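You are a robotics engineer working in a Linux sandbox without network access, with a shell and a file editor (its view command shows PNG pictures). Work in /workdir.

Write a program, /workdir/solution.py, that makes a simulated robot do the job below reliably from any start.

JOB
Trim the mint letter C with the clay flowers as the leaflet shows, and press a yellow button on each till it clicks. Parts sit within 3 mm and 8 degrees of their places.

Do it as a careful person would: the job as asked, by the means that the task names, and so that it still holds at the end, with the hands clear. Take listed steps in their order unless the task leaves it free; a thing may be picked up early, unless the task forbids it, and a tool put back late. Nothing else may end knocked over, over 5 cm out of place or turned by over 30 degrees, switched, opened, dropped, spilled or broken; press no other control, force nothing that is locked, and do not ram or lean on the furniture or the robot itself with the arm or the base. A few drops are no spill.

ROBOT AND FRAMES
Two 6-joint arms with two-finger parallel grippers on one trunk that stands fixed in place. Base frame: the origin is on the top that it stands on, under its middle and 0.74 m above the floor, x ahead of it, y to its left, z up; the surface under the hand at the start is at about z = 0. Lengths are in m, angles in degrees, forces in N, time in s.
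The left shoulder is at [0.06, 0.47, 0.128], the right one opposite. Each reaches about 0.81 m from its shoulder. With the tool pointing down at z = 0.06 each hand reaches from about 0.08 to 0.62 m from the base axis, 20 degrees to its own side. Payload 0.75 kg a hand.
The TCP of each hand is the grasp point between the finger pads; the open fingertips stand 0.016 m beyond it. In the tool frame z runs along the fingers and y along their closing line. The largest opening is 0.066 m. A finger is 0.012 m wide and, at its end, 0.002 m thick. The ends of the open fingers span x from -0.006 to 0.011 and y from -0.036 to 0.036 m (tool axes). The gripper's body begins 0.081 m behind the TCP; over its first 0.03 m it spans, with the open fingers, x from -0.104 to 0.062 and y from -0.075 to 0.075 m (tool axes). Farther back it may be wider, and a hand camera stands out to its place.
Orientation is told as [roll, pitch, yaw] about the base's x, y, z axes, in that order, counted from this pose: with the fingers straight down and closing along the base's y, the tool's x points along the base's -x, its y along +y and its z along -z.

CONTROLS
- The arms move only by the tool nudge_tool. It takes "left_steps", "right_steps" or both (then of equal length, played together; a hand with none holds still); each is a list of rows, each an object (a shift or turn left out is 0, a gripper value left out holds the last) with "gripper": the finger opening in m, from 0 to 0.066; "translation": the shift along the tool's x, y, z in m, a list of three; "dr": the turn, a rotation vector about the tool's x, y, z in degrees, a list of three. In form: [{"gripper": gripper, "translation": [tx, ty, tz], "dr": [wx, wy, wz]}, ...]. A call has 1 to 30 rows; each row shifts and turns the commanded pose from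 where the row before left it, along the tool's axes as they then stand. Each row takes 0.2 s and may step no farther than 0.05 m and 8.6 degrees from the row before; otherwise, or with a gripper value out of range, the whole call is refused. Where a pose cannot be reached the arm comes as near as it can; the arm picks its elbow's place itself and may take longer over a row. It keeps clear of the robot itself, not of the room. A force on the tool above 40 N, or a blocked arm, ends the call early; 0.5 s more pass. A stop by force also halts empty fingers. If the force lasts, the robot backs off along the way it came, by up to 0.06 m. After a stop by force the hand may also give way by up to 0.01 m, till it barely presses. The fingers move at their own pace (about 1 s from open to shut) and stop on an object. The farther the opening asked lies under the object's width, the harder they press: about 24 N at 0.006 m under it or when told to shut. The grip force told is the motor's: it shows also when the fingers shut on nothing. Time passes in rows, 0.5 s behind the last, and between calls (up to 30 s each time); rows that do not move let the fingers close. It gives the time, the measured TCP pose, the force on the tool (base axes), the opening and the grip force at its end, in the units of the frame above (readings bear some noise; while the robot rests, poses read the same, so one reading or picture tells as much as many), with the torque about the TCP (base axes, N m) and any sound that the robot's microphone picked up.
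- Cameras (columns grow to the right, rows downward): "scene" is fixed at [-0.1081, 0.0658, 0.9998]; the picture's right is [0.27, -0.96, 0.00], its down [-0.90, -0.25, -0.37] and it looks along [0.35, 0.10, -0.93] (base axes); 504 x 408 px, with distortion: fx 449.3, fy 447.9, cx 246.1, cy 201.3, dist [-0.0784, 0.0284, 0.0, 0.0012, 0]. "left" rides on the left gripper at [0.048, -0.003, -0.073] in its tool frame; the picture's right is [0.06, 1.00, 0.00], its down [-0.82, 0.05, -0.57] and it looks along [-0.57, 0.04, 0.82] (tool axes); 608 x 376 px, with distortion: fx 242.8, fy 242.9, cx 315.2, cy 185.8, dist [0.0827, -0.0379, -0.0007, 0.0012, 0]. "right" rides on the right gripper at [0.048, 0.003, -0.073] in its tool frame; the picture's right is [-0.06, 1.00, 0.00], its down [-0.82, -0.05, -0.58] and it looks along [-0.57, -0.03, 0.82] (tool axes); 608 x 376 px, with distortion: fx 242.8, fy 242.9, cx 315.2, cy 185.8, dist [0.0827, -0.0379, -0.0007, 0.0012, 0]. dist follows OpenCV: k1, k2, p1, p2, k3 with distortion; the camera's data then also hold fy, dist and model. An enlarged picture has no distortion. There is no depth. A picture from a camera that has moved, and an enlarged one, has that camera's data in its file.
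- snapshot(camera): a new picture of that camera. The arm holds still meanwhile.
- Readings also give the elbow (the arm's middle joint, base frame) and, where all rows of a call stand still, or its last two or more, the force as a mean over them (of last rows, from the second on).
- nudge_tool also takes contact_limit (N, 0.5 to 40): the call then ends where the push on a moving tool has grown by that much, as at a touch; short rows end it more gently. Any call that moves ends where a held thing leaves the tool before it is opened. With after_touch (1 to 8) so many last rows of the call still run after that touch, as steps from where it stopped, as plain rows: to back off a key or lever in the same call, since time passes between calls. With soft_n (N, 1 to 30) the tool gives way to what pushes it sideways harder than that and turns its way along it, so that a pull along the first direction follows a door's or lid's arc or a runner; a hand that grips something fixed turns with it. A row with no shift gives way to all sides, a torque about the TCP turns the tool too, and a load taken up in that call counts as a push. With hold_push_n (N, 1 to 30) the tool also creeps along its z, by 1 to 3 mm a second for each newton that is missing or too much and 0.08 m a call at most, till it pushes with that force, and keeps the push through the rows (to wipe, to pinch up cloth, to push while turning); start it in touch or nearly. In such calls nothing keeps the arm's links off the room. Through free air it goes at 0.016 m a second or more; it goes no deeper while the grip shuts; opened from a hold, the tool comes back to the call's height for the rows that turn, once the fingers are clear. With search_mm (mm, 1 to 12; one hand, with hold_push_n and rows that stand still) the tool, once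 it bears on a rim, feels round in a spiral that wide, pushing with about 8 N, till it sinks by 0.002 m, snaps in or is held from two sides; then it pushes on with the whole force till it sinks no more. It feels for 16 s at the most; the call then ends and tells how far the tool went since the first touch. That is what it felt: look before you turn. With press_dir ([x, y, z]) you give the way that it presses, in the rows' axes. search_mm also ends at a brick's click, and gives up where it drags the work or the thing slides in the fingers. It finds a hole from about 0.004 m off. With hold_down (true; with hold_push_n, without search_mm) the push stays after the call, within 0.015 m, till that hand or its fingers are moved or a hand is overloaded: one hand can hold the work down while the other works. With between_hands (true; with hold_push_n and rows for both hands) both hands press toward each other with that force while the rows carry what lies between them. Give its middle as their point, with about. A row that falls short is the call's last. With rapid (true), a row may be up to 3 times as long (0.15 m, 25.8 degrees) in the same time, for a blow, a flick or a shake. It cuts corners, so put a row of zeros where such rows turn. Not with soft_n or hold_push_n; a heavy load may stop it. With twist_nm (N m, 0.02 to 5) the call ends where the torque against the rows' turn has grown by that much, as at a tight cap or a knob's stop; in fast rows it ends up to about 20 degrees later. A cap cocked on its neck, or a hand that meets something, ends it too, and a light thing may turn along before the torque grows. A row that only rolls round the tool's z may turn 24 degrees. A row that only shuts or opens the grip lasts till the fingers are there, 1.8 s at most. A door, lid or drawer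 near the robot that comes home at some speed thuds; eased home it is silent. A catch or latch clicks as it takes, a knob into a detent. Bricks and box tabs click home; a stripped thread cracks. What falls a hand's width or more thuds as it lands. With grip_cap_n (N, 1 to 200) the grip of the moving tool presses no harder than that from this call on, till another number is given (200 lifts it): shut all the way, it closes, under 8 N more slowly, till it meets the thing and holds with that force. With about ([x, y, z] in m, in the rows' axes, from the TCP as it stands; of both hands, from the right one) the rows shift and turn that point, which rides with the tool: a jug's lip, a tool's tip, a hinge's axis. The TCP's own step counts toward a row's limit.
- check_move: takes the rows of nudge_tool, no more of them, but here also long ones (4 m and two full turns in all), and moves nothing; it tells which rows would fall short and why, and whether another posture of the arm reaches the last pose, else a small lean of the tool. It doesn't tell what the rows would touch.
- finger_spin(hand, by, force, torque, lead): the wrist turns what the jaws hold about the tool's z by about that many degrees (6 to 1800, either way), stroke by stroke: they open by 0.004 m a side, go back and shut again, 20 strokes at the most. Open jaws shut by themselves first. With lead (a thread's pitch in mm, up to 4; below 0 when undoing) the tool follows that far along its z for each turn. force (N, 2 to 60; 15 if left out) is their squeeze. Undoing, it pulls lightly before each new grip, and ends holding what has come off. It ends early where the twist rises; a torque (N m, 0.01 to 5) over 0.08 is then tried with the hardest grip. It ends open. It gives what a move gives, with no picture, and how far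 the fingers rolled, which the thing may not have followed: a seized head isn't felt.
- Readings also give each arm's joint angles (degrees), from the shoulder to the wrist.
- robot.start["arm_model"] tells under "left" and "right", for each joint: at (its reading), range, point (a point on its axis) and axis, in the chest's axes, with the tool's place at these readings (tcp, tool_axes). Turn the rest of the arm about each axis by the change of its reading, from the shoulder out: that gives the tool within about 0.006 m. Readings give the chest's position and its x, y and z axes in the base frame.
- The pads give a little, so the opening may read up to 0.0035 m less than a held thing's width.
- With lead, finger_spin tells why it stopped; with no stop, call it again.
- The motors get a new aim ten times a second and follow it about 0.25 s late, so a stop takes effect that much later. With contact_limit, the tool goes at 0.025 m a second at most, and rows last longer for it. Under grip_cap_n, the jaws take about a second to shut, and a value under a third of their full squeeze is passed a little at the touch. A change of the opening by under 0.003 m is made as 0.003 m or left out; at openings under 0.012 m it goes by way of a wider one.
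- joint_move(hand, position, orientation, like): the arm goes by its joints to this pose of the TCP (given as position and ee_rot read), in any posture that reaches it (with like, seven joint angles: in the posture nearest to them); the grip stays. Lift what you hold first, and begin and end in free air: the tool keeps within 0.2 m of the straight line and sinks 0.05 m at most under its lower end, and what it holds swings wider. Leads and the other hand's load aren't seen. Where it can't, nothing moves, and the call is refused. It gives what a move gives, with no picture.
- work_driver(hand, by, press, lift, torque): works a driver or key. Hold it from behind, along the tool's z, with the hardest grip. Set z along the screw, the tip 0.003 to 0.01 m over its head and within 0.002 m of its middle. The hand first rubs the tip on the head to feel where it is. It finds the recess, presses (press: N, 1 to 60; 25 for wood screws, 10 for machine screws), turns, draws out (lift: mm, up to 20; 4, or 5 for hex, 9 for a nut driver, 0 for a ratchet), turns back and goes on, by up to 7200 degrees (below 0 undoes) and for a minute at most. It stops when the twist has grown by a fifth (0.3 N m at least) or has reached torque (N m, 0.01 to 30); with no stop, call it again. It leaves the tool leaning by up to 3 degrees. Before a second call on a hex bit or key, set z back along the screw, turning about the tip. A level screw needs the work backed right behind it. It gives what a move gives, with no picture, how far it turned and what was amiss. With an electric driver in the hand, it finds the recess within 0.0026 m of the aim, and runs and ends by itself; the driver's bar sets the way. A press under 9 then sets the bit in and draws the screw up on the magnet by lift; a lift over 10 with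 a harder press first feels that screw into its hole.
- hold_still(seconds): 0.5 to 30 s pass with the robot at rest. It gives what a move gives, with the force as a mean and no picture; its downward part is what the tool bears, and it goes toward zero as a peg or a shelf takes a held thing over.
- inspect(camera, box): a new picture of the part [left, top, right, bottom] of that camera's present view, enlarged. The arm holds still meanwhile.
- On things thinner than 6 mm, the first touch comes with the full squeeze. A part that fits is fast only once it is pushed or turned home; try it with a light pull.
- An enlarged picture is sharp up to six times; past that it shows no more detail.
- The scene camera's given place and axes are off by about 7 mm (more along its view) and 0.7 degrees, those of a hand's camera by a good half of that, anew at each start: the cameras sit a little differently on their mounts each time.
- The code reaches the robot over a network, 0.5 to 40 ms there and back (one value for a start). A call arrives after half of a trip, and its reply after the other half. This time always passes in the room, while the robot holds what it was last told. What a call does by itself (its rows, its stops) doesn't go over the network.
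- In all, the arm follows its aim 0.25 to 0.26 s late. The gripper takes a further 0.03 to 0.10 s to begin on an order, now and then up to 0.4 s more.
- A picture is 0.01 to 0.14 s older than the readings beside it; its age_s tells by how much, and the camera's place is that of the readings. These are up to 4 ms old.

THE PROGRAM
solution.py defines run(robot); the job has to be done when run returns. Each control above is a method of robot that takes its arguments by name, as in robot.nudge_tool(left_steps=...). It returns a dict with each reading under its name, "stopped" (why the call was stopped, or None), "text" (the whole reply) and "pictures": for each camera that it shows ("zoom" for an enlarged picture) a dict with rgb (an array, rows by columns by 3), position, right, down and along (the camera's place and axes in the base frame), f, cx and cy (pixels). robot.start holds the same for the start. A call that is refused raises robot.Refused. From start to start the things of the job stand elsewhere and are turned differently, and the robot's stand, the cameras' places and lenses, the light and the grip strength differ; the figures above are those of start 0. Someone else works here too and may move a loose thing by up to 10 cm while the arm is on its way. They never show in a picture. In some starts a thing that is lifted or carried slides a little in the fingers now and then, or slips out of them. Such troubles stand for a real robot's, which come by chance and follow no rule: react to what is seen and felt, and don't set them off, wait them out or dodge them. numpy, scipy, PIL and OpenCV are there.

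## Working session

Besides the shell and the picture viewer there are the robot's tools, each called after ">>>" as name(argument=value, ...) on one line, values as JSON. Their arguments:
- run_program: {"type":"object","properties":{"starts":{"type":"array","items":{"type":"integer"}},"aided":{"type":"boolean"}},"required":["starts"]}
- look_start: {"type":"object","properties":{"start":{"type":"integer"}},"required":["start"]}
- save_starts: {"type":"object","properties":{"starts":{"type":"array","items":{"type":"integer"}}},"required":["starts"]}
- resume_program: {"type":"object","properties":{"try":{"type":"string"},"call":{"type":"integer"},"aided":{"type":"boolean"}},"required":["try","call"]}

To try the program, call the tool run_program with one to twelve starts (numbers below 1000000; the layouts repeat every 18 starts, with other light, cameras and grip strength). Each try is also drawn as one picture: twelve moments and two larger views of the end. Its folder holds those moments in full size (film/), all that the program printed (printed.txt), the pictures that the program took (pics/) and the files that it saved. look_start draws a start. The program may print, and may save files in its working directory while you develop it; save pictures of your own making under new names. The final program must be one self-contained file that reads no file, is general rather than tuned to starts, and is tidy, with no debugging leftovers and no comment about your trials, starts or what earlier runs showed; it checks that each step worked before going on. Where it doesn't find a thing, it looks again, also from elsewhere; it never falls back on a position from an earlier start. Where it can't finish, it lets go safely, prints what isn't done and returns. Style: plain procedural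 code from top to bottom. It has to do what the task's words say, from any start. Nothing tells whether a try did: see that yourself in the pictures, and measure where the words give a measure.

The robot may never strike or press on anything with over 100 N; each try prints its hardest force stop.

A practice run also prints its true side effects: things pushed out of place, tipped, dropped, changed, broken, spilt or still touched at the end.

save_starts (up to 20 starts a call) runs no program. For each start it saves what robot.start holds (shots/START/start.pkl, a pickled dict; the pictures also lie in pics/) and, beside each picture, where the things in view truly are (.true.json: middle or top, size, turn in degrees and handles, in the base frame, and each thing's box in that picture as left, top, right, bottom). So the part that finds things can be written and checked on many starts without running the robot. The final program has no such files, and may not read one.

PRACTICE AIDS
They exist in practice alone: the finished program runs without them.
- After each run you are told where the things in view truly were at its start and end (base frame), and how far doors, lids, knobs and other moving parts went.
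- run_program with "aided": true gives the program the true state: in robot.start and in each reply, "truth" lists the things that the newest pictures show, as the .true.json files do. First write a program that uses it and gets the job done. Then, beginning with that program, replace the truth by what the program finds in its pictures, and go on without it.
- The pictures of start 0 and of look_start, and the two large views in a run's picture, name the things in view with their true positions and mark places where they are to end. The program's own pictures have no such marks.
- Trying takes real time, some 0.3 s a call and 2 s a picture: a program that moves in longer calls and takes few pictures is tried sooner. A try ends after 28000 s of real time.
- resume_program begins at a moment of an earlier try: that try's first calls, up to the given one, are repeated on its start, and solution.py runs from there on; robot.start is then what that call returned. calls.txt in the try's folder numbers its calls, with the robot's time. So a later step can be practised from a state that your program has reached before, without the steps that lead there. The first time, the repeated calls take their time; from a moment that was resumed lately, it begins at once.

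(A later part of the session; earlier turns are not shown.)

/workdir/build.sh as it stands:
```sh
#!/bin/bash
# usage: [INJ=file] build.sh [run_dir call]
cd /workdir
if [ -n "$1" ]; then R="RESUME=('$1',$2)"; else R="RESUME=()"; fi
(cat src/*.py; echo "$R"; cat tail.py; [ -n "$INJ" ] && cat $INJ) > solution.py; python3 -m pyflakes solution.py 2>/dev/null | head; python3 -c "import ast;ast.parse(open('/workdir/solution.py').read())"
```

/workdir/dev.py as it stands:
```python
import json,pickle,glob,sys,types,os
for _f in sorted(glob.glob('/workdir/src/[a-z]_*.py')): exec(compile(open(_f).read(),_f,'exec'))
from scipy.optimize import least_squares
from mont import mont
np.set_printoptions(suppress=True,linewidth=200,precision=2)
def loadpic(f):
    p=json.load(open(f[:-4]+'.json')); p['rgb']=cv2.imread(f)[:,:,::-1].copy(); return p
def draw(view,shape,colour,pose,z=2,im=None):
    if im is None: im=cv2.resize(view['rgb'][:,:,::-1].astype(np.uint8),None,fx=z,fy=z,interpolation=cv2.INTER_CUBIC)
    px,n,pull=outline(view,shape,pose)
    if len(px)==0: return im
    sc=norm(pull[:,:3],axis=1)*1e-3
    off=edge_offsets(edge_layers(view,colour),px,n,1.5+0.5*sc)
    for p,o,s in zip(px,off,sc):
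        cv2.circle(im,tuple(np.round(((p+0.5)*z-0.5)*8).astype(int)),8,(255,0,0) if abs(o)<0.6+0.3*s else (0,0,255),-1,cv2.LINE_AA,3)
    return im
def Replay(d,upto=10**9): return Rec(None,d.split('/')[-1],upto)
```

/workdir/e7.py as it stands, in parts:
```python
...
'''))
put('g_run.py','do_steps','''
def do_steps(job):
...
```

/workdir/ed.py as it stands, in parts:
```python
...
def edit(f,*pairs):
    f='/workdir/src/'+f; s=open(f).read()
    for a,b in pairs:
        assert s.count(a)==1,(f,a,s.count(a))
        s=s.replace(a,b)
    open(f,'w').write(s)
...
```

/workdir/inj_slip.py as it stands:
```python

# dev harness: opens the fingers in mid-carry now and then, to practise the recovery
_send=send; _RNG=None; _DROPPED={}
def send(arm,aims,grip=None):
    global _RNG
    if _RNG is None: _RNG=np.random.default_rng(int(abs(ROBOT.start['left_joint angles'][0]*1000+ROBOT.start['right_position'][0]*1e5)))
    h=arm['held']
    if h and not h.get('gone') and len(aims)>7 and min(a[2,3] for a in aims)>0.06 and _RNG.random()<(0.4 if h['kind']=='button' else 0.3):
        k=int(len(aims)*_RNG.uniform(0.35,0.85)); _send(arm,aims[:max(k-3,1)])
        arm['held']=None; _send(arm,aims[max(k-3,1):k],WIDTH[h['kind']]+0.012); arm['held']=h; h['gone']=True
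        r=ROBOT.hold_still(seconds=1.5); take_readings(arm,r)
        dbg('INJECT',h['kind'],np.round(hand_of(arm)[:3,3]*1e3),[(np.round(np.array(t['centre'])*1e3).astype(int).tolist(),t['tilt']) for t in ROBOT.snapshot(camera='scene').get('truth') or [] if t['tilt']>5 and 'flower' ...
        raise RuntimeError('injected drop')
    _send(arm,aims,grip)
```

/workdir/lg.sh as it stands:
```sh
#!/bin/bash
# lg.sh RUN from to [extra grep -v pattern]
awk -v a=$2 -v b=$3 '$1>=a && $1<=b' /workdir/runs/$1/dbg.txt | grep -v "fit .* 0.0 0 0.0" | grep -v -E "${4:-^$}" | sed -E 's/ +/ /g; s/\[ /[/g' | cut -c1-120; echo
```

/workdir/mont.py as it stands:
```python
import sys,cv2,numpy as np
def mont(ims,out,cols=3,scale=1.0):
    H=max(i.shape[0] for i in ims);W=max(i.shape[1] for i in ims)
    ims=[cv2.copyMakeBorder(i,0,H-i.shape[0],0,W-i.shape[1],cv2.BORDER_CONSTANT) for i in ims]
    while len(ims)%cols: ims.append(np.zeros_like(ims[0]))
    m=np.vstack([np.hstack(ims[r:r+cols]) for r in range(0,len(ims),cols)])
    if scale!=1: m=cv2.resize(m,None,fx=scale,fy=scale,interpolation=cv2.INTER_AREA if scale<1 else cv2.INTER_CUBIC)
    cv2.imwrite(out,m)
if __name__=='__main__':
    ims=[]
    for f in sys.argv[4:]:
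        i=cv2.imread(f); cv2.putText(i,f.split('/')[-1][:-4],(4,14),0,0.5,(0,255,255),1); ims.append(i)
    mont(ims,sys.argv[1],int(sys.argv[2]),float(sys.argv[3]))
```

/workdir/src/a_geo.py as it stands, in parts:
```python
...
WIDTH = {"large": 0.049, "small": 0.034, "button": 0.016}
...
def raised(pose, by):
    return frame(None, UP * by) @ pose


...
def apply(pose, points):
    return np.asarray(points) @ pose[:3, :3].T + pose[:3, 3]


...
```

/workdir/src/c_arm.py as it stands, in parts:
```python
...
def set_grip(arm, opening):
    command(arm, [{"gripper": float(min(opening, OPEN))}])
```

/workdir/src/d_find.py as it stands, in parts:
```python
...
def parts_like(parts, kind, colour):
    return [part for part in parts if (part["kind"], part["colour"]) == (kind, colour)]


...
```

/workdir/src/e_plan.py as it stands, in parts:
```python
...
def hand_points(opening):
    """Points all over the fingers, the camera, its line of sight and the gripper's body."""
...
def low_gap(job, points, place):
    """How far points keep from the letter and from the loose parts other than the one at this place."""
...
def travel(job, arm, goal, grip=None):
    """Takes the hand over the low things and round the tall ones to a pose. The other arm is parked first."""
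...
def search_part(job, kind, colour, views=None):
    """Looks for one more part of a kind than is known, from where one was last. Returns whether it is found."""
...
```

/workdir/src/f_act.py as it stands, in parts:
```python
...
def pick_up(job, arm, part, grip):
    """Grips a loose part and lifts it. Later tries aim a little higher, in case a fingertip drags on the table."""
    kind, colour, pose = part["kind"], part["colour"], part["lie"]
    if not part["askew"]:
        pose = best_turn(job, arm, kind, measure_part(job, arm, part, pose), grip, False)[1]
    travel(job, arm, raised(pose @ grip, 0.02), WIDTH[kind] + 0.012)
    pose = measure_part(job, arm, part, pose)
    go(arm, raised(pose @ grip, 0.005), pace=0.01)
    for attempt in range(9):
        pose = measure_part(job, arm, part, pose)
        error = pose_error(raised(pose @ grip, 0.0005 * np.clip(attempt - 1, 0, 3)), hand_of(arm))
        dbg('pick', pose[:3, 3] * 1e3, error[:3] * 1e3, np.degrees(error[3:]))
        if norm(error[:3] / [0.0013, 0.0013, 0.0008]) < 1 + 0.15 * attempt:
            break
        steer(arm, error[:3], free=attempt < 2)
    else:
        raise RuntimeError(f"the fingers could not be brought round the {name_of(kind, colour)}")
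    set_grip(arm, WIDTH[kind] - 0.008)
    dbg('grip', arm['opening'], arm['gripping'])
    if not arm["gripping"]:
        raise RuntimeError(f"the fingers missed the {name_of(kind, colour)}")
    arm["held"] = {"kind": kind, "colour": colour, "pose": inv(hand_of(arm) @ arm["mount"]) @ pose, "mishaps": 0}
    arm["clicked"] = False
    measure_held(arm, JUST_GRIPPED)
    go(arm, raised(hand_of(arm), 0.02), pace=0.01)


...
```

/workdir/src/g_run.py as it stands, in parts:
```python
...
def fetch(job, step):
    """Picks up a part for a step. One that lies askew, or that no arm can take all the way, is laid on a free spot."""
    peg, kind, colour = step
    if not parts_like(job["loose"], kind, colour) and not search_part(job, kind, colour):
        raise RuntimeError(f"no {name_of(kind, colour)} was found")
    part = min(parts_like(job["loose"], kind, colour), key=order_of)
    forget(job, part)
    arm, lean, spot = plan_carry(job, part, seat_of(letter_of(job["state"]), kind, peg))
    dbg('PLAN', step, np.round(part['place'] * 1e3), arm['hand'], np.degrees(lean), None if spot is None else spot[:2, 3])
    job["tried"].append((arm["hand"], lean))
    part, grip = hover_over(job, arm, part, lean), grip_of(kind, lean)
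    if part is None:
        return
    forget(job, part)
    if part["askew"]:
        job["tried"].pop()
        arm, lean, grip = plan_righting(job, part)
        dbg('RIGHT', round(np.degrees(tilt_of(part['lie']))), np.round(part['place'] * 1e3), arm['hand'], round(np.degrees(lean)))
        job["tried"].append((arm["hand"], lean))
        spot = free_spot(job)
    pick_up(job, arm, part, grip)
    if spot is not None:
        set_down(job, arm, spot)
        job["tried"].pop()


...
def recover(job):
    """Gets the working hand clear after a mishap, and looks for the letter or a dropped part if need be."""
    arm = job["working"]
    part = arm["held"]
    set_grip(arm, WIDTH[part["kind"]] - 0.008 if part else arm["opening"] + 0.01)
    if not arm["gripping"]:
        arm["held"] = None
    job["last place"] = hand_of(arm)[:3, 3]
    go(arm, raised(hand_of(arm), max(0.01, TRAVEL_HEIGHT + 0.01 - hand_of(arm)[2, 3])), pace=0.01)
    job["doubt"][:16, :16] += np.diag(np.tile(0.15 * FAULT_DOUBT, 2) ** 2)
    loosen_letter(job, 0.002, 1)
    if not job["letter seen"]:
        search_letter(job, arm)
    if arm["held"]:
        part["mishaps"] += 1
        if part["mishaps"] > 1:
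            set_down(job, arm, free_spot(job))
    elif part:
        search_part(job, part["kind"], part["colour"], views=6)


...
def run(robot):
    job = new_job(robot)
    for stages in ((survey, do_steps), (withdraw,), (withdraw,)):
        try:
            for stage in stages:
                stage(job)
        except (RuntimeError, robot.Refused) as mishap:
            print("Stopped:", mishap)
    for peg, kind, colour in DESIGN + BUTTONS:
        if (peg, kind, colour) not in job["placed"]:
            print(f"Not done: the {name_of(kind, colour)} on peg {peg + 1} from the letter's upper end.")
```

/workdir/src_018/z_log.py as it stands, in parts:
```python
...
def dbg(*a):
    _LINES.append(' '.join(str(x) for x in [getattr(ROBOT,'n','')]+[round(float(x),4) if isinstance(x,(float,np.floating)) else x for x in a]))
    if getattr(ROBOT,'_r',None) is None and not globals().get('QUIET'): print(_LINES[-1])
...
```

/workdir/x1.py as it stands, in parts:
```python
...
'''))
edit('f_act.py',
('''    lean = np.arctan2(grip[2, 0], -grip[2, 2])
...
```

```bash
cd /workdir && python3 summ.py 022_start13 | cut -c1-400 | head -30; python3 summ.py 022_start2 022_start9 022_start4 | cut -c1-200
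```

```text
== 022_start13
40 p4 lpi 480,-5 r -24 |........G Mmmmm s
96 p2 lpu 119,156 l 32 |...G INJ[]
126 p2 lpu 291,47 l -24 |..G Mmmm s
164 p0 lwh 136,-276 r 0 |..G Mmm s
204 p5 spu 244,141 l 24 |..G Mmm s
244 p3 swh 289,-288 r -8 |..G Mmm s
284 p1 spi 362,315 l 0 relay |..G down
306 p1 spi 180,40 r -8 |...G INJ[([272,-97,5],180)]
336 p1 spi 279,-100 r 8 |....G INJ[]
366 p1 spi 298,-90 r 32 |......... <<393 the fingers could not be brought round the small pink flower>>
398 p1 spi 295,-89 r -32 |......... <<425 the fingers could not be brought round the small pink flower>>
457 p1 spi 296,-81 r -16 |
492 p1 spi 295,-82 r -16 |
522 p1 spi 295,-82 r -16 |
553 p1 spi 295,-82 r -16 |
584 p1 spi 295,-82 r -16 |
614 p1 spi 295,-82 r -16 |....G <<637 the letter is not where it was seen>> INJ[([232,-100,5],180),([309,-386,5],180)]
713 p1 spi 238,-101 r 16 |..G INJ[([326,-208,5],180),([309,-386,5],180)]
738 p1 spi 332,-349^ r 0 |
747 p1 spi 331,-212 r 24 |..G Mmmmmmm s S(800 0.0 0. 0. 0. | 0. 0. 0.) S(803 0.0 0. 0. 0. | 0. 0. 0.) S(806 0.0 0. 0. 0. | 0. 0. 0.) S(809 0.97  0.1  -0.35 -0.5  |  0.55  0.5  12.44) S(812 0.97  0.07 -0.32 -0.55 |   0.5    0.53 -17.5 ) S(815 0.96  0.22 -0.5  -0.24 |  0.54  0.61 12.54) S(818 0.96  0.3   0.15 -0.3  |  0.06 -0.61  6.88) S(821 1.0  0.29  0.11 -0.31 |  -0.1   -0.44 -23.11) S(824 0.97  
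846 p4 lpi 310,-392 r -24 |....G Mmm s
888 p2 lpu 371,-372^ r -16 |....G Mmm s
930 p0 lwh -50,-153 r 0 |
979 p0 lwh 319,-442^ r -24 |....G Mmmm s
1026 p5 spu 367,-338^ r 32 | <<1200 no small purple flower was found>> <<1374 no small purple flower was found>> <<1544 no small purple flower was found>> <<1714 no small purple flower was found>> <<1883 no small purple flower was found>> <<2055 no small purple flower was found>> <<2225 no small purple flower was found>> <<2396 no small purple flower was found>> <<2565 no small purple flower was f
== 022_start2
39 p4 lpi 167,-215 r 0 |...G INJ[]
70 p4 lpi 184,-139 r 8 |..G Mmm s
108 p2 lpu 106,50 l 16 |...G Mmmmmmmm s
165 p0 lwh 180,-304 r 8 |....G Mm s
209 p5 spu 75,-71 r 16 |..G INJ[]
237 p5 spu 207,-66^ r -24 |....G INJ[]
267 p5 spu 208,-68^ l -32 |..G INJ[]
300 p5 spu 165,-155 r 0 |....G INJ[([179,-122,5],180)]
331 p5 spu 176,-121 r -8 |...G INJ[([188,-110,5],180)]
360 p5 spu 186,-108 r 8 |..G Mmmm s
401 p3 swh 414,-199 r -16 |.....G <<424 the right arm was stopped: stopped in row 9 (right hand): the held thi>>
430 p3 swh 368,-102^ r -8 | RIGHT(89 [ 370 -106 20] right -16)..G down INJ[([284,-205,17],90),([212,-68,36],180)]
458 p3 swh 282,-207^ r 16 | RIGHT(87 [ 283 -204 23] right 32)..G down INJ[([281,-117,17],90),([212,-68,36],180)]
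483 p3 swh 281,-113^ r 8 | RIGHT(89 [ 278 -115 23] right 32)......G <<502 the fingers missed the small white flower>>
509 p3 swh 299,-135 r 16 |...G Mmmmm Mmmmmm s
581 p1 spi 219,101 l -16 |.....G Mmm s s s s s s s
651 p3 bye 114,250 l 8 |...G Mmmmm F8! s
695 p2 bye 267,209 l 16 |...G INJ[([213,-66,36],180)] s s s s s
744 p2 bye 164,154 l 8 |....G Mmm F8! s
783 p4 bye 292,145 l 8 |...G INJ[([213,-65,36],180)] s s s s
826 p4 bye 268,83 l 16 |...G Mmm F8! s
864 p1 bye 101,-18 r 16 |........G Mmmmmmmm Mmmmmmm F8 F12! s
958 p5 bye 107,-192 r 0 |..G Mmmm F8! s
995 p0 bye 93,-273 r 8 |..G Mm F8 F12! s
== 022_start9
40 p4 lpi 73,-222 r 0 |..G Mmmmmmmmm s
96 p2 lpu 94,126 l 24 |...G Mmm s
137 p0 lwh 282,-336 r 0 |..G Mm s
174 p5 spu 106,302 l 8 relay |..G down INJ[]
202 p5 spu 217,108 r -24 |......... <<230 the fingers could not be brought round the small purple flower>>
243 p5 spu 223,110 r 32 |..G INJ[]
271 p5 spu 242,-166^ r -32 |..G Mmmm s
312 p3 swh 82,-106 r 8 |..G INJ[([159,-57,5],180)]
338 p3 swh 157,-59 r -8 |.....G INJ[([224,-62,36],180)]
372 p3 swh 226,-64^ r 16 |..G Mmmmmm s
422 p1 spi 371,121 l 8 relay |...G down INJ[([248,-73,36],180)]
453 p1 spi 301,29 r -16 |..G Mmmm s s s s s s s
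514 p2 bye 197,151 l 32 |..G Mmmmm F8! s
555 p3 bye 210,17 r 8 |......G INJ[([246,-72,36],180),([227,-28,7],180)] s s s s s
607 p3 bye 229,-29 r -8 | RIGHT(179 [227 -28 3] left 32)......G down
639 p3 bye 190,20 r -8 | RIGHT(89 [194 24 3] right 16)..G down
661 p3 bye 190,20 r -8 |...G Mmm F8! s
698 p1 bye 382,13 r -16 |.......G INJ[([247,-73,36],180)] s s s s
750 p1 bye 375,-10 r -8 |...G Mmmm F8! s
789 p4 bye -37,-218 r 0 |...G INJ[([247,-74,36],180),([26,-193,7],180)] s s s
829 p4 bye 23,-188 r 16 | RIGHT(179 [ 24 -190 2] right 32)....G down
858 p4 bye 200,20 r 8 | RIGHT(90 [205 20 2] left 32)...G down INJ[([247,-74,36],180)] s s s
898 p4 bye 144,55 r 16 |...G Mmmm F8! s
939 p0 bye 162,-232 r 0 |..G INJ[([246,-74,36],180),([210,-188,7],180)] s s
970 p0 bye 116,-354 r 24 |..G Mmmmmmmm F8! s
1019 p5 bye 209,-188 r -24 | RIGHT(179 [ 208 -188 2] right 32).....G down
1045 p5 bye 200,20 r 8 | RIGHT(88 [203 19 2] left 32)..G down INJ[([247,-74,36],180)] s
1075 p5 bye 183,34 r 8 |......G Mmmmm F8! s
== 022_start4
38 p4 lpi 215,-337 r -16 |..G Mmmmm s
84 p2 lpu 242,204 l -32 |..G Mmm Mm s
138 p0 lwh 339,-352 r 0 |..G INJ[]
166 p0 lwh 345,-278 r 16 |....G Mmmmmmm s
220 p5 spu 174,8 r 8 |..G INJ[([223,-16,17],70)]
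246 p5 spu 224,-11^ l 24 | RIGHT(67 [222 -12 18] left -32)..G down
269 p5 spu 170,-40 r -8 |..G Mmm s
309 p3 swh 307,-229 r -16 |...G Mmmmm s
360 p1 spi 372,239 l -8 relay |...G down
384 p1 spi 170,-40 r 0 |..G Mmmmm s s s s s s s
454 p4 bye 432,248 l 16 |...G INJ[] s s s s s s
503 p4 bye 419,209 l 24 |....G Mmmmmm F8! s
551 p3 bye 351,92 l 24 |....G INJ[] s s s s s
599 p3 bye 336,99 l 32 |....G Mmmmmm F8! s
647 p5 bye 220,89 l 16 |..G Mm F8! s
682 p2 bye 143,56 r -16 |.....G Mm F8 F12! s
722 p1 bye 164,-211 r 0 |..G INJ[] s s
753 p1 bye 290,-204 r 16 |....G Mmmmm F8! s
797 p0 bye 290,-279 r 0 |..G Mmmmmm F8! s
```

```bash
cd /workdir && python3 - <<'EOF'
import pickle,numpy as np
log=pickle.load(open('runs/022_start13/log.pkl','rb'))
last={}
for i,(n,kw,r) in enumerate(log[:1100]):
    for t in r.get('truth') or []:
        if 'letter' in t['name']:
            c=np.round(np.array(t['centre'])*1e3); key=(c[0],c[1],round(t.get('turn',t.get('yaw',0))))
            if 'l' not in last or np.abs(np.array(key)-last['l']).max()>2:
                print(i,n,key,t['tilt']); last['l']=np.array(key)
print([k for k in log[5][2].keys()]); print(t)
EOF
./lg.sh 022_start13 610 660 "fit|short" | head -50
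```

```text
0 start (np.float64(283.0), np.float64(-72.0), -115) 0
395 nudge_tool (np.float64(286.0), np.float64(-71.0), -116) 0
427 nudge_tool (np.float64(283.0), np.float64(-74.0), -117) 1
428 nudge_tool (np.float64(299.0), np.float64(-90.0), 148) 33
430 nudge_tool (np.float64(300.0), np.float64(-76.0), -152) 32
432 nudge_tool (np.float64(285.0), np.float64(-68.0), -92) 32
435 nudge_tool (np.float64(274.0), np.float64(-77.0), -33) 32
438 nudge_tool (np.float64(276.0), np.float64(-91.0), 28) 32
441 nudge_tool (np.float64(288.0), np.float64(-96.0), 87) 32
444 nudge_tool (np.float64(286.0), np.float64(-455.0), -121) 30
459 nudge_tool (np.float64(276.0), np.float64(-92.0), -50) 14
463 nudge_tool (np.float64(290.0), np.float64(-90.0), 87) 29
466 nudge_tool (np.float64(278.0), np.float64(-83.0), 27) 29
469 nudge_tool (np.float64(276.0), np.float64(-69.0), -33) 29
472 nudge_tool (np.float64(289.0), np.float64(-63.0), -93) 29
475 nudge_tool (np.float64(303.0), np.float64(-70.0), -153) 28
478 nudge_tool (np.float64(302.0), np.float64(-85.0), 147) 29
480 nudge_tool (np.float64(287.0), np.float64(-454.0), -122) 27
494 nudge_tool (np.float64(276.0), np.float64(-90.0), -50) 12
498 nudge_tool (np.float64(288.0), np.float64(-91.0), 88) 28
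500 nudge_tool (np.float64(277.0), np.float64(-83.0), 27) 28
502 nudge_tool (np.float64(277.0), np.float64(-69.0), -32) 27
505 nudge_tool (np.float64(290.0), np.float64(-63.0), -93) 27
508 nudge_tool (np.float64(304.0), np.float64(-70.0), -153) 27
510 nudge_tool (np.float64(302.0), np.float64(-86.0), 148) 27
512 nudge_tool (np.float64(286.0), np.float64(-454.0), -122) 25
524 nudge_tool (np.float64(277.0), np.float64(-87.0), -49) 11
528 nudge_tool (np.float64(289.0), np.float64(-93.0), 88) 27
530 nudge_tool (np.float64(275.0), np.float64(-83.0), 28) 26
532 nudge_tool (np.float64(276.0), np.float64(-68.0), -32) 26
535 nudge_tool (np.float64(290.0), np.float64(-62.0), -92) 26
537 nudge_tool (np.float64(305.0), np.float64(-71.0), -152) 26
539 nudge_tool (np.float64(303.0), np.float64(-87.0), 148) 26
541 nudge_tool (np.float64(288.0), np.float64(-454.0), -122) 24
555 nudge_tool (np.float64(276.0), np.float64(-89.0), -49) 10
559 nudge_tool (np.float64(288.0), np.float64(-92.0), 88) 25
561 nudge_tool (np.float64(275.0), np.float64(-82.0), 28) 25
563 nudge_tool (np.float64(276.0), np.float64(-66.0), -32) 25
566 nudge_tool (np.float64(291.0), np.float64(-61.0), -92) 24
568 nudge_tool (np.float64(305.0), np.float64(-70.0), -152) 24
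570 nudge_tool (np.float64(302.0), np.float64(-87.0), 148) 25
572 nudge_tool (np.float64(288.0), np.float64(-454.0), -121) 23
586 nudge_tool (np.float64(276.0), np.float64(-87.0), -49) 9
590 nudge_tool (np.float64(286.0), np.float64(-93.0), 88) 24
592 nudge_tool (np.float64(274.0), np.float64(-83.0), 28) 24
594 nudge_tool (np.float64(275.0), np.float64(-66.0), -32) 24
596 nudge_tool (np.float64(291.0), np.float64(-60.0), -92) 24
598 nudge_tool (np.float64(306.0), np.float64(-71.0), -152) 23
600 nudge_tool (np.float64(303.0), np.float64(-88.0), 148) 24
602 nudge_tool (np.float64(323.0), np.float64(-371.0), -139) 0
854 nudge_tool (np.float64(323.0), np.float64(-368.0), -140) 0
862 nudge_tool (np.float64(323.0), np.float64(-365.0), -141) 0
999 nudge_tool (np.float64(320.0), np.float64(-365.0), -142) 0
['stopped', 'text', 'taken', 'truth', 'pictures']
{'name': 'flower button', 'centre': [0.489, -0.14, 0.007], 'size': [0.016, 0.016, 0.013], 'yaw': -87.0, 'tilt': 0, 'foot_top_z': [0.0, 0.013]}
610 round [('button', 'yellow', [357.0, 116.0, 0.0], None)]
613 study small [(np.float64(1.06), 0, 2, -1), (np.float64(0.99), 45, 2, -1), (np.float64(0.98), 20, 2, -1)]
614 round [('small', 'pink', [295.0, -82.0, 0.0], False), ('button', 'yellow', [359.0, 117.0, 0.0], None)]
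614 PLAN (1, 'small', 'pink') [295. -82. 0.] right -16.0 None
618 study small [(np.float64(1.08), 0, 2, 0), (np.float64(1.0), 20, 2, 0), (np.float64(1.0), 20, 2, 0)]
618 round [('small', 'pink', [293.0, -90.0, 0.0], False)]
624 pick [291.85 -90.95 -0.2 ] [-0.67 -0.24 -5.03] [0.02 0.01 0.1 ]
624 steer [-0.67 -0.24 -5.03] [0.05 0.75 -0.15]
626 pick [292.01 -91.48 -0.28] [-1.43 -0.37 -1.11] [0.42 -0.02 -0.22]
626 steer [-1.43 -0.37 -1.11] [0.12 0. 0.14]
628 pick [291.83 -91.78 -0.17] [-1.21 1.06 0.74] [0.71 0.04 -0.06]
628 steer [-1.21 1.06 0.74] [0.21 -0.1 0. ]
630 pick [291.93 -92.26 -0.13] [-1.45 -0.17 0.6 ] [0.48 0.13 -0.07]
631 grip 0.0322 True
632 held 1.0 76 [0.37 -0.66 0.1 ] [0.64 -1.32 0.35] 2 0.0322
636 held 1.0 76 [-0.04 -0.03 -0.06] [0.19 -0.11 0.04] 0 0.0322
637 MISHAP the letter is not where it was seen
647 INJECT small [265. -121. 156.] [([232, -100, 5], 180), ([309, -386, 5], 180)]
647 MISHAP injected drop
```

```bash
cd /workdir && cat pic.py; ./lg.sh 022_start13 366 432 "fit|study" | cut -c1-110 | awk 'NR<=12 || NR>30' | head -70; python3 pic.py 022_start13 3 0.8 368 400 404 424 428 430
```

```text
import sys,pickle,glob,os,cv2
exec(open('/workdir/dev.py').read())
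d=sys.argv[1]; log=load_log('runs/'+d); ims=[]
for a in sys.argv[4:]:
    lo,hi=(a.split('-')*2)[:2]
    for n in range(int(lo),int(hi)+1):
        for c,p in (log[n][2].get('pictures') or {}).items():
            i=cv2.imread(p['file']); cv2.putText(i,f'{n} {c}',(4,20),0,0.7,(0,255,255),2); ims.append(i)
mont(ims,'v/a.png',int(sys.argv[2]),float(sys.argv[3]))
366 round [('small', 'pink', [298.0, -90.0, 0.0], False), ('button', 'yellow', [496.0, -150.0, 0.0], None)]
366 PLAN (1, 'small', 'pink') [298. -90. 0.] right 32.0 None
368 short right 42 [-0.29 0.18 -0.05 0.31 -0.03 -0.62] [-0. 4. -0.] 
370 round [('small', 'pink', [296.0, -90.0, 0.0], False)]
372 short right 4 [0.18 0.27 -0.13 -0.19 0.01 0.32] [0. 2. 0.] 
373 short right 4 [0.04 -0.2 0.01 -0.13 -0. -0.23] [2. 1. -2.] 
375 short right 4 [0.08 0.5 0.28 -0.01 -0.14 -0.15] [-1. -7. 2.] 
376 pick [294.48 -90.1 -0.23] [-1.85 -1.78 -10.47] [-0.74 0.27 0.34]
376 steer [-1.85 -1.78 -10.47] [0.16 1.37 0. ]
377 short right 4 [0.12 1.21 0.09 0.39 -0.06 -0.77] [-2. -9. 6.] 
378 pick [294.41 -90.14 0.02] [-2.54 -2.2 -9.94] [-0.95 0.44 0.71]
378 steer [-2.54 -2.2 -9.94] [0.22 1.22 0.13]
391 short right 3 [0.15 0.74 0.13 0.34 -0.11 -1.19] [-0. -4. 9.] 
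392 pick [294.11 -90.01 -0.02] [-2.66 -1.55 -6.79] [-3.47 1.56 4.6 ]
392 steer [-2.66 -1.55 -6.79] [0.27 0.77 0.19]
393 short right 3 [0.07 0.7 0.07 0.69 -0.2 -1.66] [1. -7. 8.] 
393 MISHAP the fingers could not be brought round the small pink flower
395 short right 9 [-0.28 -0.13 -0.05 0.08 -0.21 -0.13] [-1. -4. 0.] 
396 short right 8 [-0.27 -0.71 -0.45 0.14 0.41 0.12] [1. 2. -2.] 
398 round [('small', 'pink', [295.0, -89.0, 0.0], False)]
398 PLAN (1, 'small', 'pink') [295. -89. 0.] right -32.0 None
400 short right 29 [-0.26 -0.66 0.24 -0.12 -0.36 -0.12] [1. -2. -3.] 
402 round [('small', 'pink', [294.0, -90.0, 0.0], False)]
404 short right 4 [0.02 -0.15 -0.02 -0.12 0.04 0.02] [1. 2. -2.] 
405 short right 4 [0.08 -0.18 -0.17 -0. 0.04 -0. ] [1. 4. -2.] 
407 short right 4 [-0.01 0. -0.18 0.02 -0. -0.07] [-1. -2. -2.] 
408 pick [292.64 -89.1 0.67] [-0.28 1.23 -4.24] [0.16 -0.09 -0.48]
408 steer [-0.28 1.23 -4.24] [0.09 0.81 -0.39]
409 short right 3 [0.09 0.38 0.21 0.06 0.12 -0.05] [2. 4. 2.] 
410 pick [292.8 -89.11 0.39] [-1.03 -2.06 -3.98] [-0.09 -0.06 -0.11]
410 steer [-1.03 -2.06 -3.98] [0.04 0.37 0.24]
411 short right 2 [0.06 0.37 0.01 0.5 0.3 -0.54] [2. 6. 4.] 
412 pick [292.52 -89.16 0.27] [-1.56 -1.86 -2.92] [-0.28 0.06 -0.39]
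412 steer [-1.56 -1.86 -2.92] [0.11 0.18 0.31]
413 short right 2 [-0.02 0.13 0.16 0.64 0.09 -0.93] [2. 4. 1.] 
414 pick [292.33 -89.04 -0.11] [-1.58 -1.88 -2.41] [-0.5 0.31 -0.25]
414 steer [-1.58 -1.88 -2.41] [0.12 0.1 0.34]
415 short right 2 [0.01 0.08 0.21 0.59 0.01 -0.76] [1. 3. 3.] 
416 pick [292.19 -89.13 -0.09] [-1.77 -1.91 -1.81] [-0.65 0.57 0.14]
416 steer [-1.77 -1.91 -1.81] [0.14 0. 0.4 ]
417 short right 2 [0.08 0.06 0.23 0.42 0.12 -0.58] [4. 4. 2.] 
418 pick [292.04 -89.1 -0.04] [-1.84 -1.84 -1.85] [-0.86 0.71 0.1 ]
418 steer [-1.84 -1.84 -1.85] [0.15 0. 0.39]
419 short right 2 [0.03 0.01 0.27 0.4 -0.03 -0.61] [2. -2. 1.] 
420 pick [291.83 -89.07 -0.07] [-1.68 -1.74 -1.89] [-0.99 0.87 0.31]
420 steer [-1.68 -1.74 -1.89] [0.14 0. 0.36]
421 short right 2 [0.05 0.06 0.17 0.43 0.1 -0.61] [2. 0. 1.] 
422 pick [292.05 -89.07 -0.17] [-1.2 -1.67 -2.14] [-1.19 1.02 0.48]
422 steer [-1.2 -1.67 -2.14] [0.08 0.1 0.28]
423 short right 2 [0.04 0.05 0.27 0.22 0. -0.39] [-0. 2. 4.] 
424 pick [291.56 -89.01 -0.09] [-1.67 -1.76 -1.86] [-1.32 1.07 0.41]
424 steer [-1.67 -1.76 -1.86] [0.13 0. 0.36]
425 short right 2 [0.04 0.01 0.26 0.38 -0.04 -0.56] [1. -2. 1.] 
425 MISHAP the fingers could not be brought round the small pink flower
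427 short right 10 [-0.02 -0.53 -0.33 -0.05 -0. -0.05] [0. 2. -5.] 
428 short right 17 [-0.06 -0.13 -0.47 0.12 0.35 0.19] [-1. -2. -6.] 
429 round []
430 short right 11 [0.09 -0.78 0.13 0.08 -0.16 0.34] [1. 2. -7.] 
431 round []
432 short right 11 [-0.32 0.01 0.01 0.04 0.08 -0.1 ] [-0. 2. -4.] 
```

```bash
cd /workdir && python3 pic.py 022_start13 3 0.8 369 376 392 401 408 424 429 431 433
```

```text
(no output)
```

View /workdir/v/a.png

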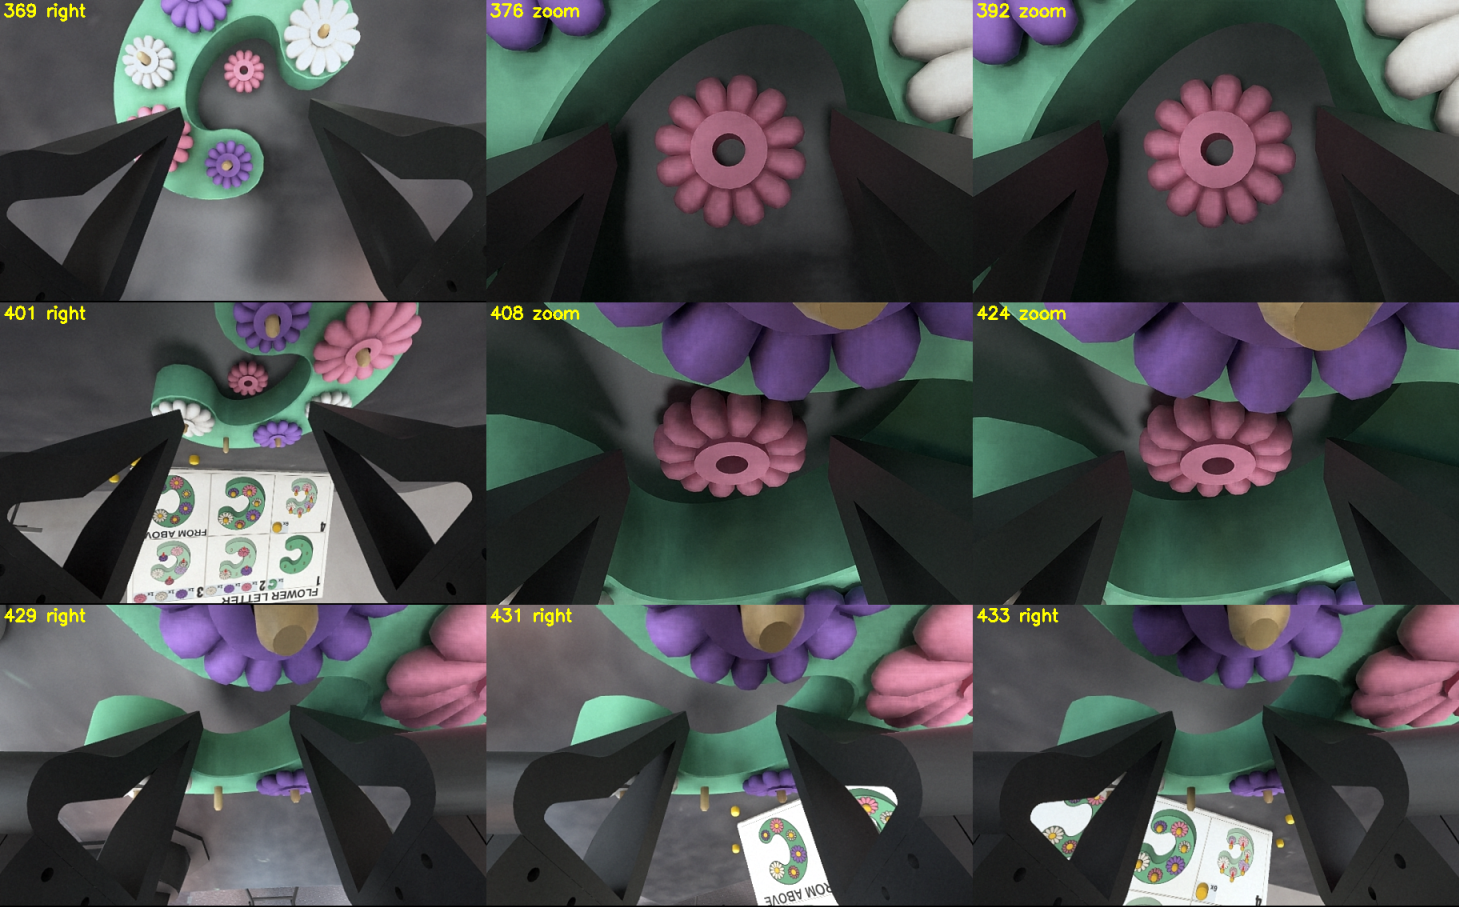

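```bash
cd /workdir && cat > x2.py <<'EOF'
from ed import *
edit('f_act.py',
('''    travel(job, arm, raised(pose @ grip, 0.02), WIDTH[kind] + 0.012)
''','''    room = low_gap(job, apply(pose @ grip, hand_points(WIDTH[kind])), part["place"]) - 0.003
    dbg('room', room)
    travel(job, arm, raised(pose @ grip, 0.02), WIDTH[kind] + np.clip(2 * room, 0.005, 0.012))
'''))
edit('g_run.py',
('''    set_grip(arm, WIDTH[part["kind"]] - 0.008 if part else arm["opening"] + 0.01)
''','''    if part or arm["gripping"]:
        set_grip(arm, WIDTH[part["kind"]] - 0.008 if part else arm["opening"] + 0.006)
'''),
('''    if not parts_like(job["loose"], kind, colour) and not search_part(job, kind, colour):
        raise RuntimeError(f"no''','''    if not parts_like(job["loose"], kind, colour) and not any(search_part(job, kind, colour) for _ in range(2)):
        raise LookupError(f"no'''),
("except (RuntimeError, robot.Refused) as mishap:\n            print(\"Stopped","except (LookupError, RuntimeError, robot.Refused) as mishap:\n            print(\"Stopped"))
EOF
python3 x2.py; INJ=inj_slip.py ./build.sh 022_start13 366; sed -n '360,372p' runs/022_start13/calls.txt | cut -c1-100; grep -h "room" runs/022*/dbg.txt | head -1
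```

```text
360 490.1 s snapshot
361 491.0 s nudge_tool
362 492.8 s nudge_tool
363 498.4 s nudge_tool
364 498.4 s snapshot
365 498.8 s inspect
366 500.5 s inspect
367 508.2 s nudge_tool
368 511.7 s nudge_tool
369 511.7 s snapshot
370 512.2 s inspect
371 513.9 s inspect
372 516.0 s nudge_tool
```

>>> resume_program(try="022_start13", call=366, aided=true)

```text
start 13: the program ran to its end; ended at 1535 s after 688 calls; force stops 0; side effects: none; picture: runs/023_start13/film.png
truly, at the start (base frame, m): pegged cee letter middle [0.283, -0.072, 0.024], turned -115.0 degrees; large clay flower middle [0.131, -0.273, 0.005], turned -151.0 degrees; small clay flower middle [0.356, 0.32, 0.005], turned -116.0 degrees; large clay flower middle [0.109, 0.163, 0.005], turned 152.0 degrees; small clay flower middle [0.285, -0.28, 0.005], turned 94.0 degrees; large clay flower middle [0.475, 0.001, 0.005], turned -151.0 degrees; small clay flower middle [0.238, 0.15, 0.005], turned 160.0 degrees; flower button middle [0.493, 0.173, 0.007], turned 20.0 degrees; flower button middle [0.574, 0.204, 0.007], turned 43.0 degrees; flower button middle [0.355, 0.119, 0.007], turned 65.0 degrees; flower button middle [0.506, -0.232, 0.007], turned -88.0 degrees; flower button middle [0.614, -0.304, 0.007], turned 106.0 degrees; flower button middle [0.489, -0.14, 0.007], turned -87.0 degrees; leaflet middle [0.642, -0.044, 0.133], turned -91.0 degrees
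truly, at the end (base frame, m): pegged cee letter middle [0.278, -0.076, 0.024], turned -116.0 degrees; large clay flower middle [0.307, -0.14, 0.036], turned 64.0 degrees; small clay flower middle [0.343, -0.1, 0.036], turned 5.0 degrees; large clay flower middle [0.321, -0.052, 0.036], turned -86.0 degrees; small clay flower middle [0.271, -0.027, 0.036], turned 125.0 degrees; large clay flower middle [0.219, -0.04, 0.036], turned 125.0 degrees; small clay flower middle [0.211, -0.093, 0.036], turned -56.0 degrees; flower button middle [0.218, -0.041, 0.047], turned 157.0 degrees; flower button middle [0.321, -0.051, 0.047], turned 25.0 degrees; flower button middle [0.271, -0.027, 0.047], turned 154.0 degrees; flower button middle [0.343, -0.101, 0.047], turned 50.0 degrees; flower button middle [0.307, -0.14, 0.047], turned 167.0 degrees; flower button middle [0.211, -0.093, 0.047], turned -140.0 degrees
Mishap: injected drop
Mishap: injected drop
Mishap: injected drop
Mishap: the fingers could not be brought round the small pink flower
Mishap: injected drop
Mishap: injected drop
Mishap: the yellow button was lost from sight
Mishap: injected drop
Mishap: injected drop
```

```bash
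cd /workdir && python3 summ.py 023_start13 | cut -c1-200 | tail -n +10; grep -h "room" runs/023_start13/dbg.txt | tr '\n' ';'; cat > chk.py <<'EOF'
"""End check of runs from the printed truth (result text is not saved) or from the last aided truth."""
EOF
ls runs/023_start13 | head -20
```

```text
336 p1 spi 279,-100 r 8 |....G INJ[]
366 p1 spi 298,-90 r 32 |......... <<393 the fingers could not be brought round the small pink flower>>
397 p1 spi 297,-89 r -32 |.....G Mmmmmm s S(454 0.97 -0.07 -0.84 -0.01 | -0.56  0.07  5.24) S(457 1.0  0.08 -1.08 -0.15 | -0.23 -0.    5.36) S(460 0.96 -0.41 -1.17 -0.27 | -1.13  0.29  5.1 ) s s s s s
484 p4 lpi 229,-39^ r -24 |..G Mmmm s s s s s s s
544 p3 bye 572,201 l 32 |..G INJ[([517,158,8],90)] s s s s s s
592 p3 bye 525,154 l -24 | RIGHT(87 [524 156 1] left 32)..G down INJ[([419,36,8],90)] s s s s s s
644 p3 bye 500,172 l 16 | <<652 the yellow button was lost from sight>> s s s s s s
674 p3 bye 426,33 l 24 | RIGHT(88 [424 33 1] right -32)....G down INJ[([256,-127,8],90)] s s s s s s
727 p3 bye 475,224 l 16 |..G INJ[([408,275,8],90),([256,-127,8],90)] s s s s s s
774 p3 bye 419,269 l 8 | RIGHT(89 [417 272 1] left -32)..G down
795 p3 bye 362,111 l 8 |..G Mmmm F8! S(834 1.0  0.41 -0.58 -1.51 | -0.45  0.39 -3.82)
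834 p4 bye 180,40 r -8 |..G Mmmmm F8! s
876 p2 bye 261,-128 r 0 | RIGHT(89 [ 263 -129 2] right 32)....G down
901 p2 bye 180,40 r -16 |..G Mm F8! s
933 p5 bye 496,-148 r 16 |...G Mmm F8! s
973 p1 bye 513,-241 r 16 |..G Mmmmm F8! s
1017 p0 bye 617,-317 r 32 |..G Mmm F8! s
44 room 0.0176;102 room 0.0297;130 room 0.0253;170 room 0.062;209 room 0.0299;250 room 0.0758;289 room 0.0812;313 room 0.0172;341 room 0.0041;371 room -0.0044;402 room -0.0035;488 room 0.0024;549 room 0.0412;597 room 0.0019;649 room 0.0518;679 room 0.0009;732 room 0.0503;778 room 0.1169;800 room 0.0743;840 room 0.0224;879 room 0.0022;906 room 0.0152;937 room 0.0377;977 room 0.0241;1022 room 0.2251;calls.txt
dbg.txt
film
film.png
log.pkl
notes.pkl
pics
printed.txt
solution.py
```

```bash
cd /workdir && ls shots | tr '\n' ' '; ls shots/3 shots/3/pics; cat shots/3/pics/*scene.true.json | head -c 1500; cat dev.py
```

```text
0 1 10 11 12 13 14 15 16 17 2 3 4 5 6 7 8 9 shots/3:
pics
start.pkl

shots/3/pics:
000_left.json
000_left.png
000_left.true.json
000_right.json
000_right.png
000_right.true.json
000_scene.json
000_scene.png
000_scene.true.json
{"time_s": 0.0, "things": [{"name": "pegged cee letter", "centre": [0.311, -0.026, 0.024], "size": [0.142, 0.196, 0.048], "yaw": -91.0, "tilt": 0, "foot_top_z": [0.0, 0.048], "box": [237, 194, 325, 257]}, {"name": "large clay flower", "centre": [0.471, -0.159, 0.005], "size": [0.049, 0.049, 0.009], "yaw": -23.0, "tilt": 0, "foot_top_z": [0.0, 0.009], "box": [363, 214, 387, 229]}, {"name": "small clay flower", "centre": [0.121, -0.002, 0.005], "size": [0.034, 0.034, 0.009], "yaw": 21.0, "tilt": 0, "foot_top_z": [0.0, 0.009], "box": [191, 255, 210, 270]}, {"name": "large clay flower", "centre": [0.195, 0.101, 0.005], "size": [0.049, 0.049, 0.009], "yaw": -4.0, "tilt":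 0, "foot_top_z": [0.0, 0.009], "box": [183, 216, 207, 231]}, {"name": "small clay flower", "centre": [0.437, -0.259, 0.005], "size": [0.034, 0.034, 0.009], "yaw": -59.0, "tilt": 0, "foot_top_z": [0.0, 0.009], "box": [399, 243, 418, 256]}, {"name": "large clay flower", "centre": [0.194, -0.304, 0.005], "size": [0.049, 0.049, 0.009], "yaw": -134.0, "tilt": 0, "foot_top_z": [0.0, 0.009], "box": [341, 315, 372, 340]}, {"name": "small clay flower", "centre": [0.347, 0.252, 0.005], "size": [0.034, 0.034, 0.009], "yaw": -17.0, "tilt": 0, "foot_top_z": [0.0, 0.009], "box": [196, 168, 210, 177]}, {"name": "flower button", "centre": [0.28, 0.083, 0.007], "size": [0.016, 0.016, 0.013], "yaw": -96.0, "tilt": 0, "foot_top_z": [0.0, 0.013], "box": [227, 206, 234, 214]}, {"name": "flower button", "centre": [0.402, 0.191, 0.007],import json,pickle,glob,sys,types,os
for _f in sorted(glob.glob('/workdir/src/[a-z]_*.py')): exec(compile(open(_f).read(),_f,'exec'))
from scipy.optimize import least_squares
from mont import mont
np.set_printoptions(suppress=True,linewidth=200,precision=2)
def loadpic(f):
    p=json.load(open(f[:-4]+'.json')); p['rgb']=cv2.imread(f)[:,:,::-1].copy(); return p
def draw(view,shape,colour,pose,z=2,im=None):
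    if im is None: im=cv2.resize(view['rgb'][:,:,::-1].astype(np.uint8),None,fx=z,fy=z,interpolation=cv2.INTER_CUBIC)
    px,n,pull=outline(view,shape,pose)
    if len(px)==0: return im
    sc=norm(pull[:,:3],axis=1)*1e-3
    off=edge_offsets(edge_layers(view,colour),px,n,1.5+0.5*sc)
    for p,o,s in zip(px,off,sc):
        cv2.circle(im,tuple(np.round(((p+0.5)*z-0.5)*8).astype(int)),8,(255,0,0) if abs(o)<0.6+0.3*s else (0,0,255),-1,cv2.LINE_AA,3)
    return im
def Replay(d,upto=10**9): return Rec(None,d.split('/')[-1],upto)
```

```bash
cd /workdir && python3 - <<'EOF'
import json,cv2,numpy as np
from mont import mont
ims=[]
for s in range(18):
    t=[x for x in json.load(open(f'shots/{s}/pics/000_scene.true.json'))['things'] if x['name']=='leaflet'][0]
    cam=json.load(open(f'shots/{s}/pics/000_scene.json'))
    im=cv2.imread(f'shots/{s}/pics/000_scene.png')
    y=np.radians(t['yaw']+90); c=np.array(t['centre']); f=np.array([np.cos(y),np.sin(y),0]); l=np.array([-np.sin(y),np.cos(y),0])
    b=c*[1,1,0]-f*0.193/2; top=b+f*0.265*np.tan(np.radians(27))+[0,0,0.265]
    P=np.array([top+l*0.21,top-l*0.21,b-l*0.21,b+l*0.21])-cam['position']
    R=np.array([cam['right'],cam['down'],cam['along']]); Q=P@R.T; px=Q[:,:2]/Q[:,2:]*cam['f']+[cam['cx'],cam['cy']]
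    H=cv2.getPerspectiveTransform(px.astype(np.float32),np.float32([[10,10],[310,10],[310,220],[10,220]]))
    o=cv2.warpPerspective(im,H,(320,230),flags=cv2.INTER_CUBIC); cv2.putText(o,str(s),(2,14),0,0.5,(0,0,255),2); ims.append(o)
mont(ims,'v/a.png',5,1)
EOF
```

```text
(no output)
```

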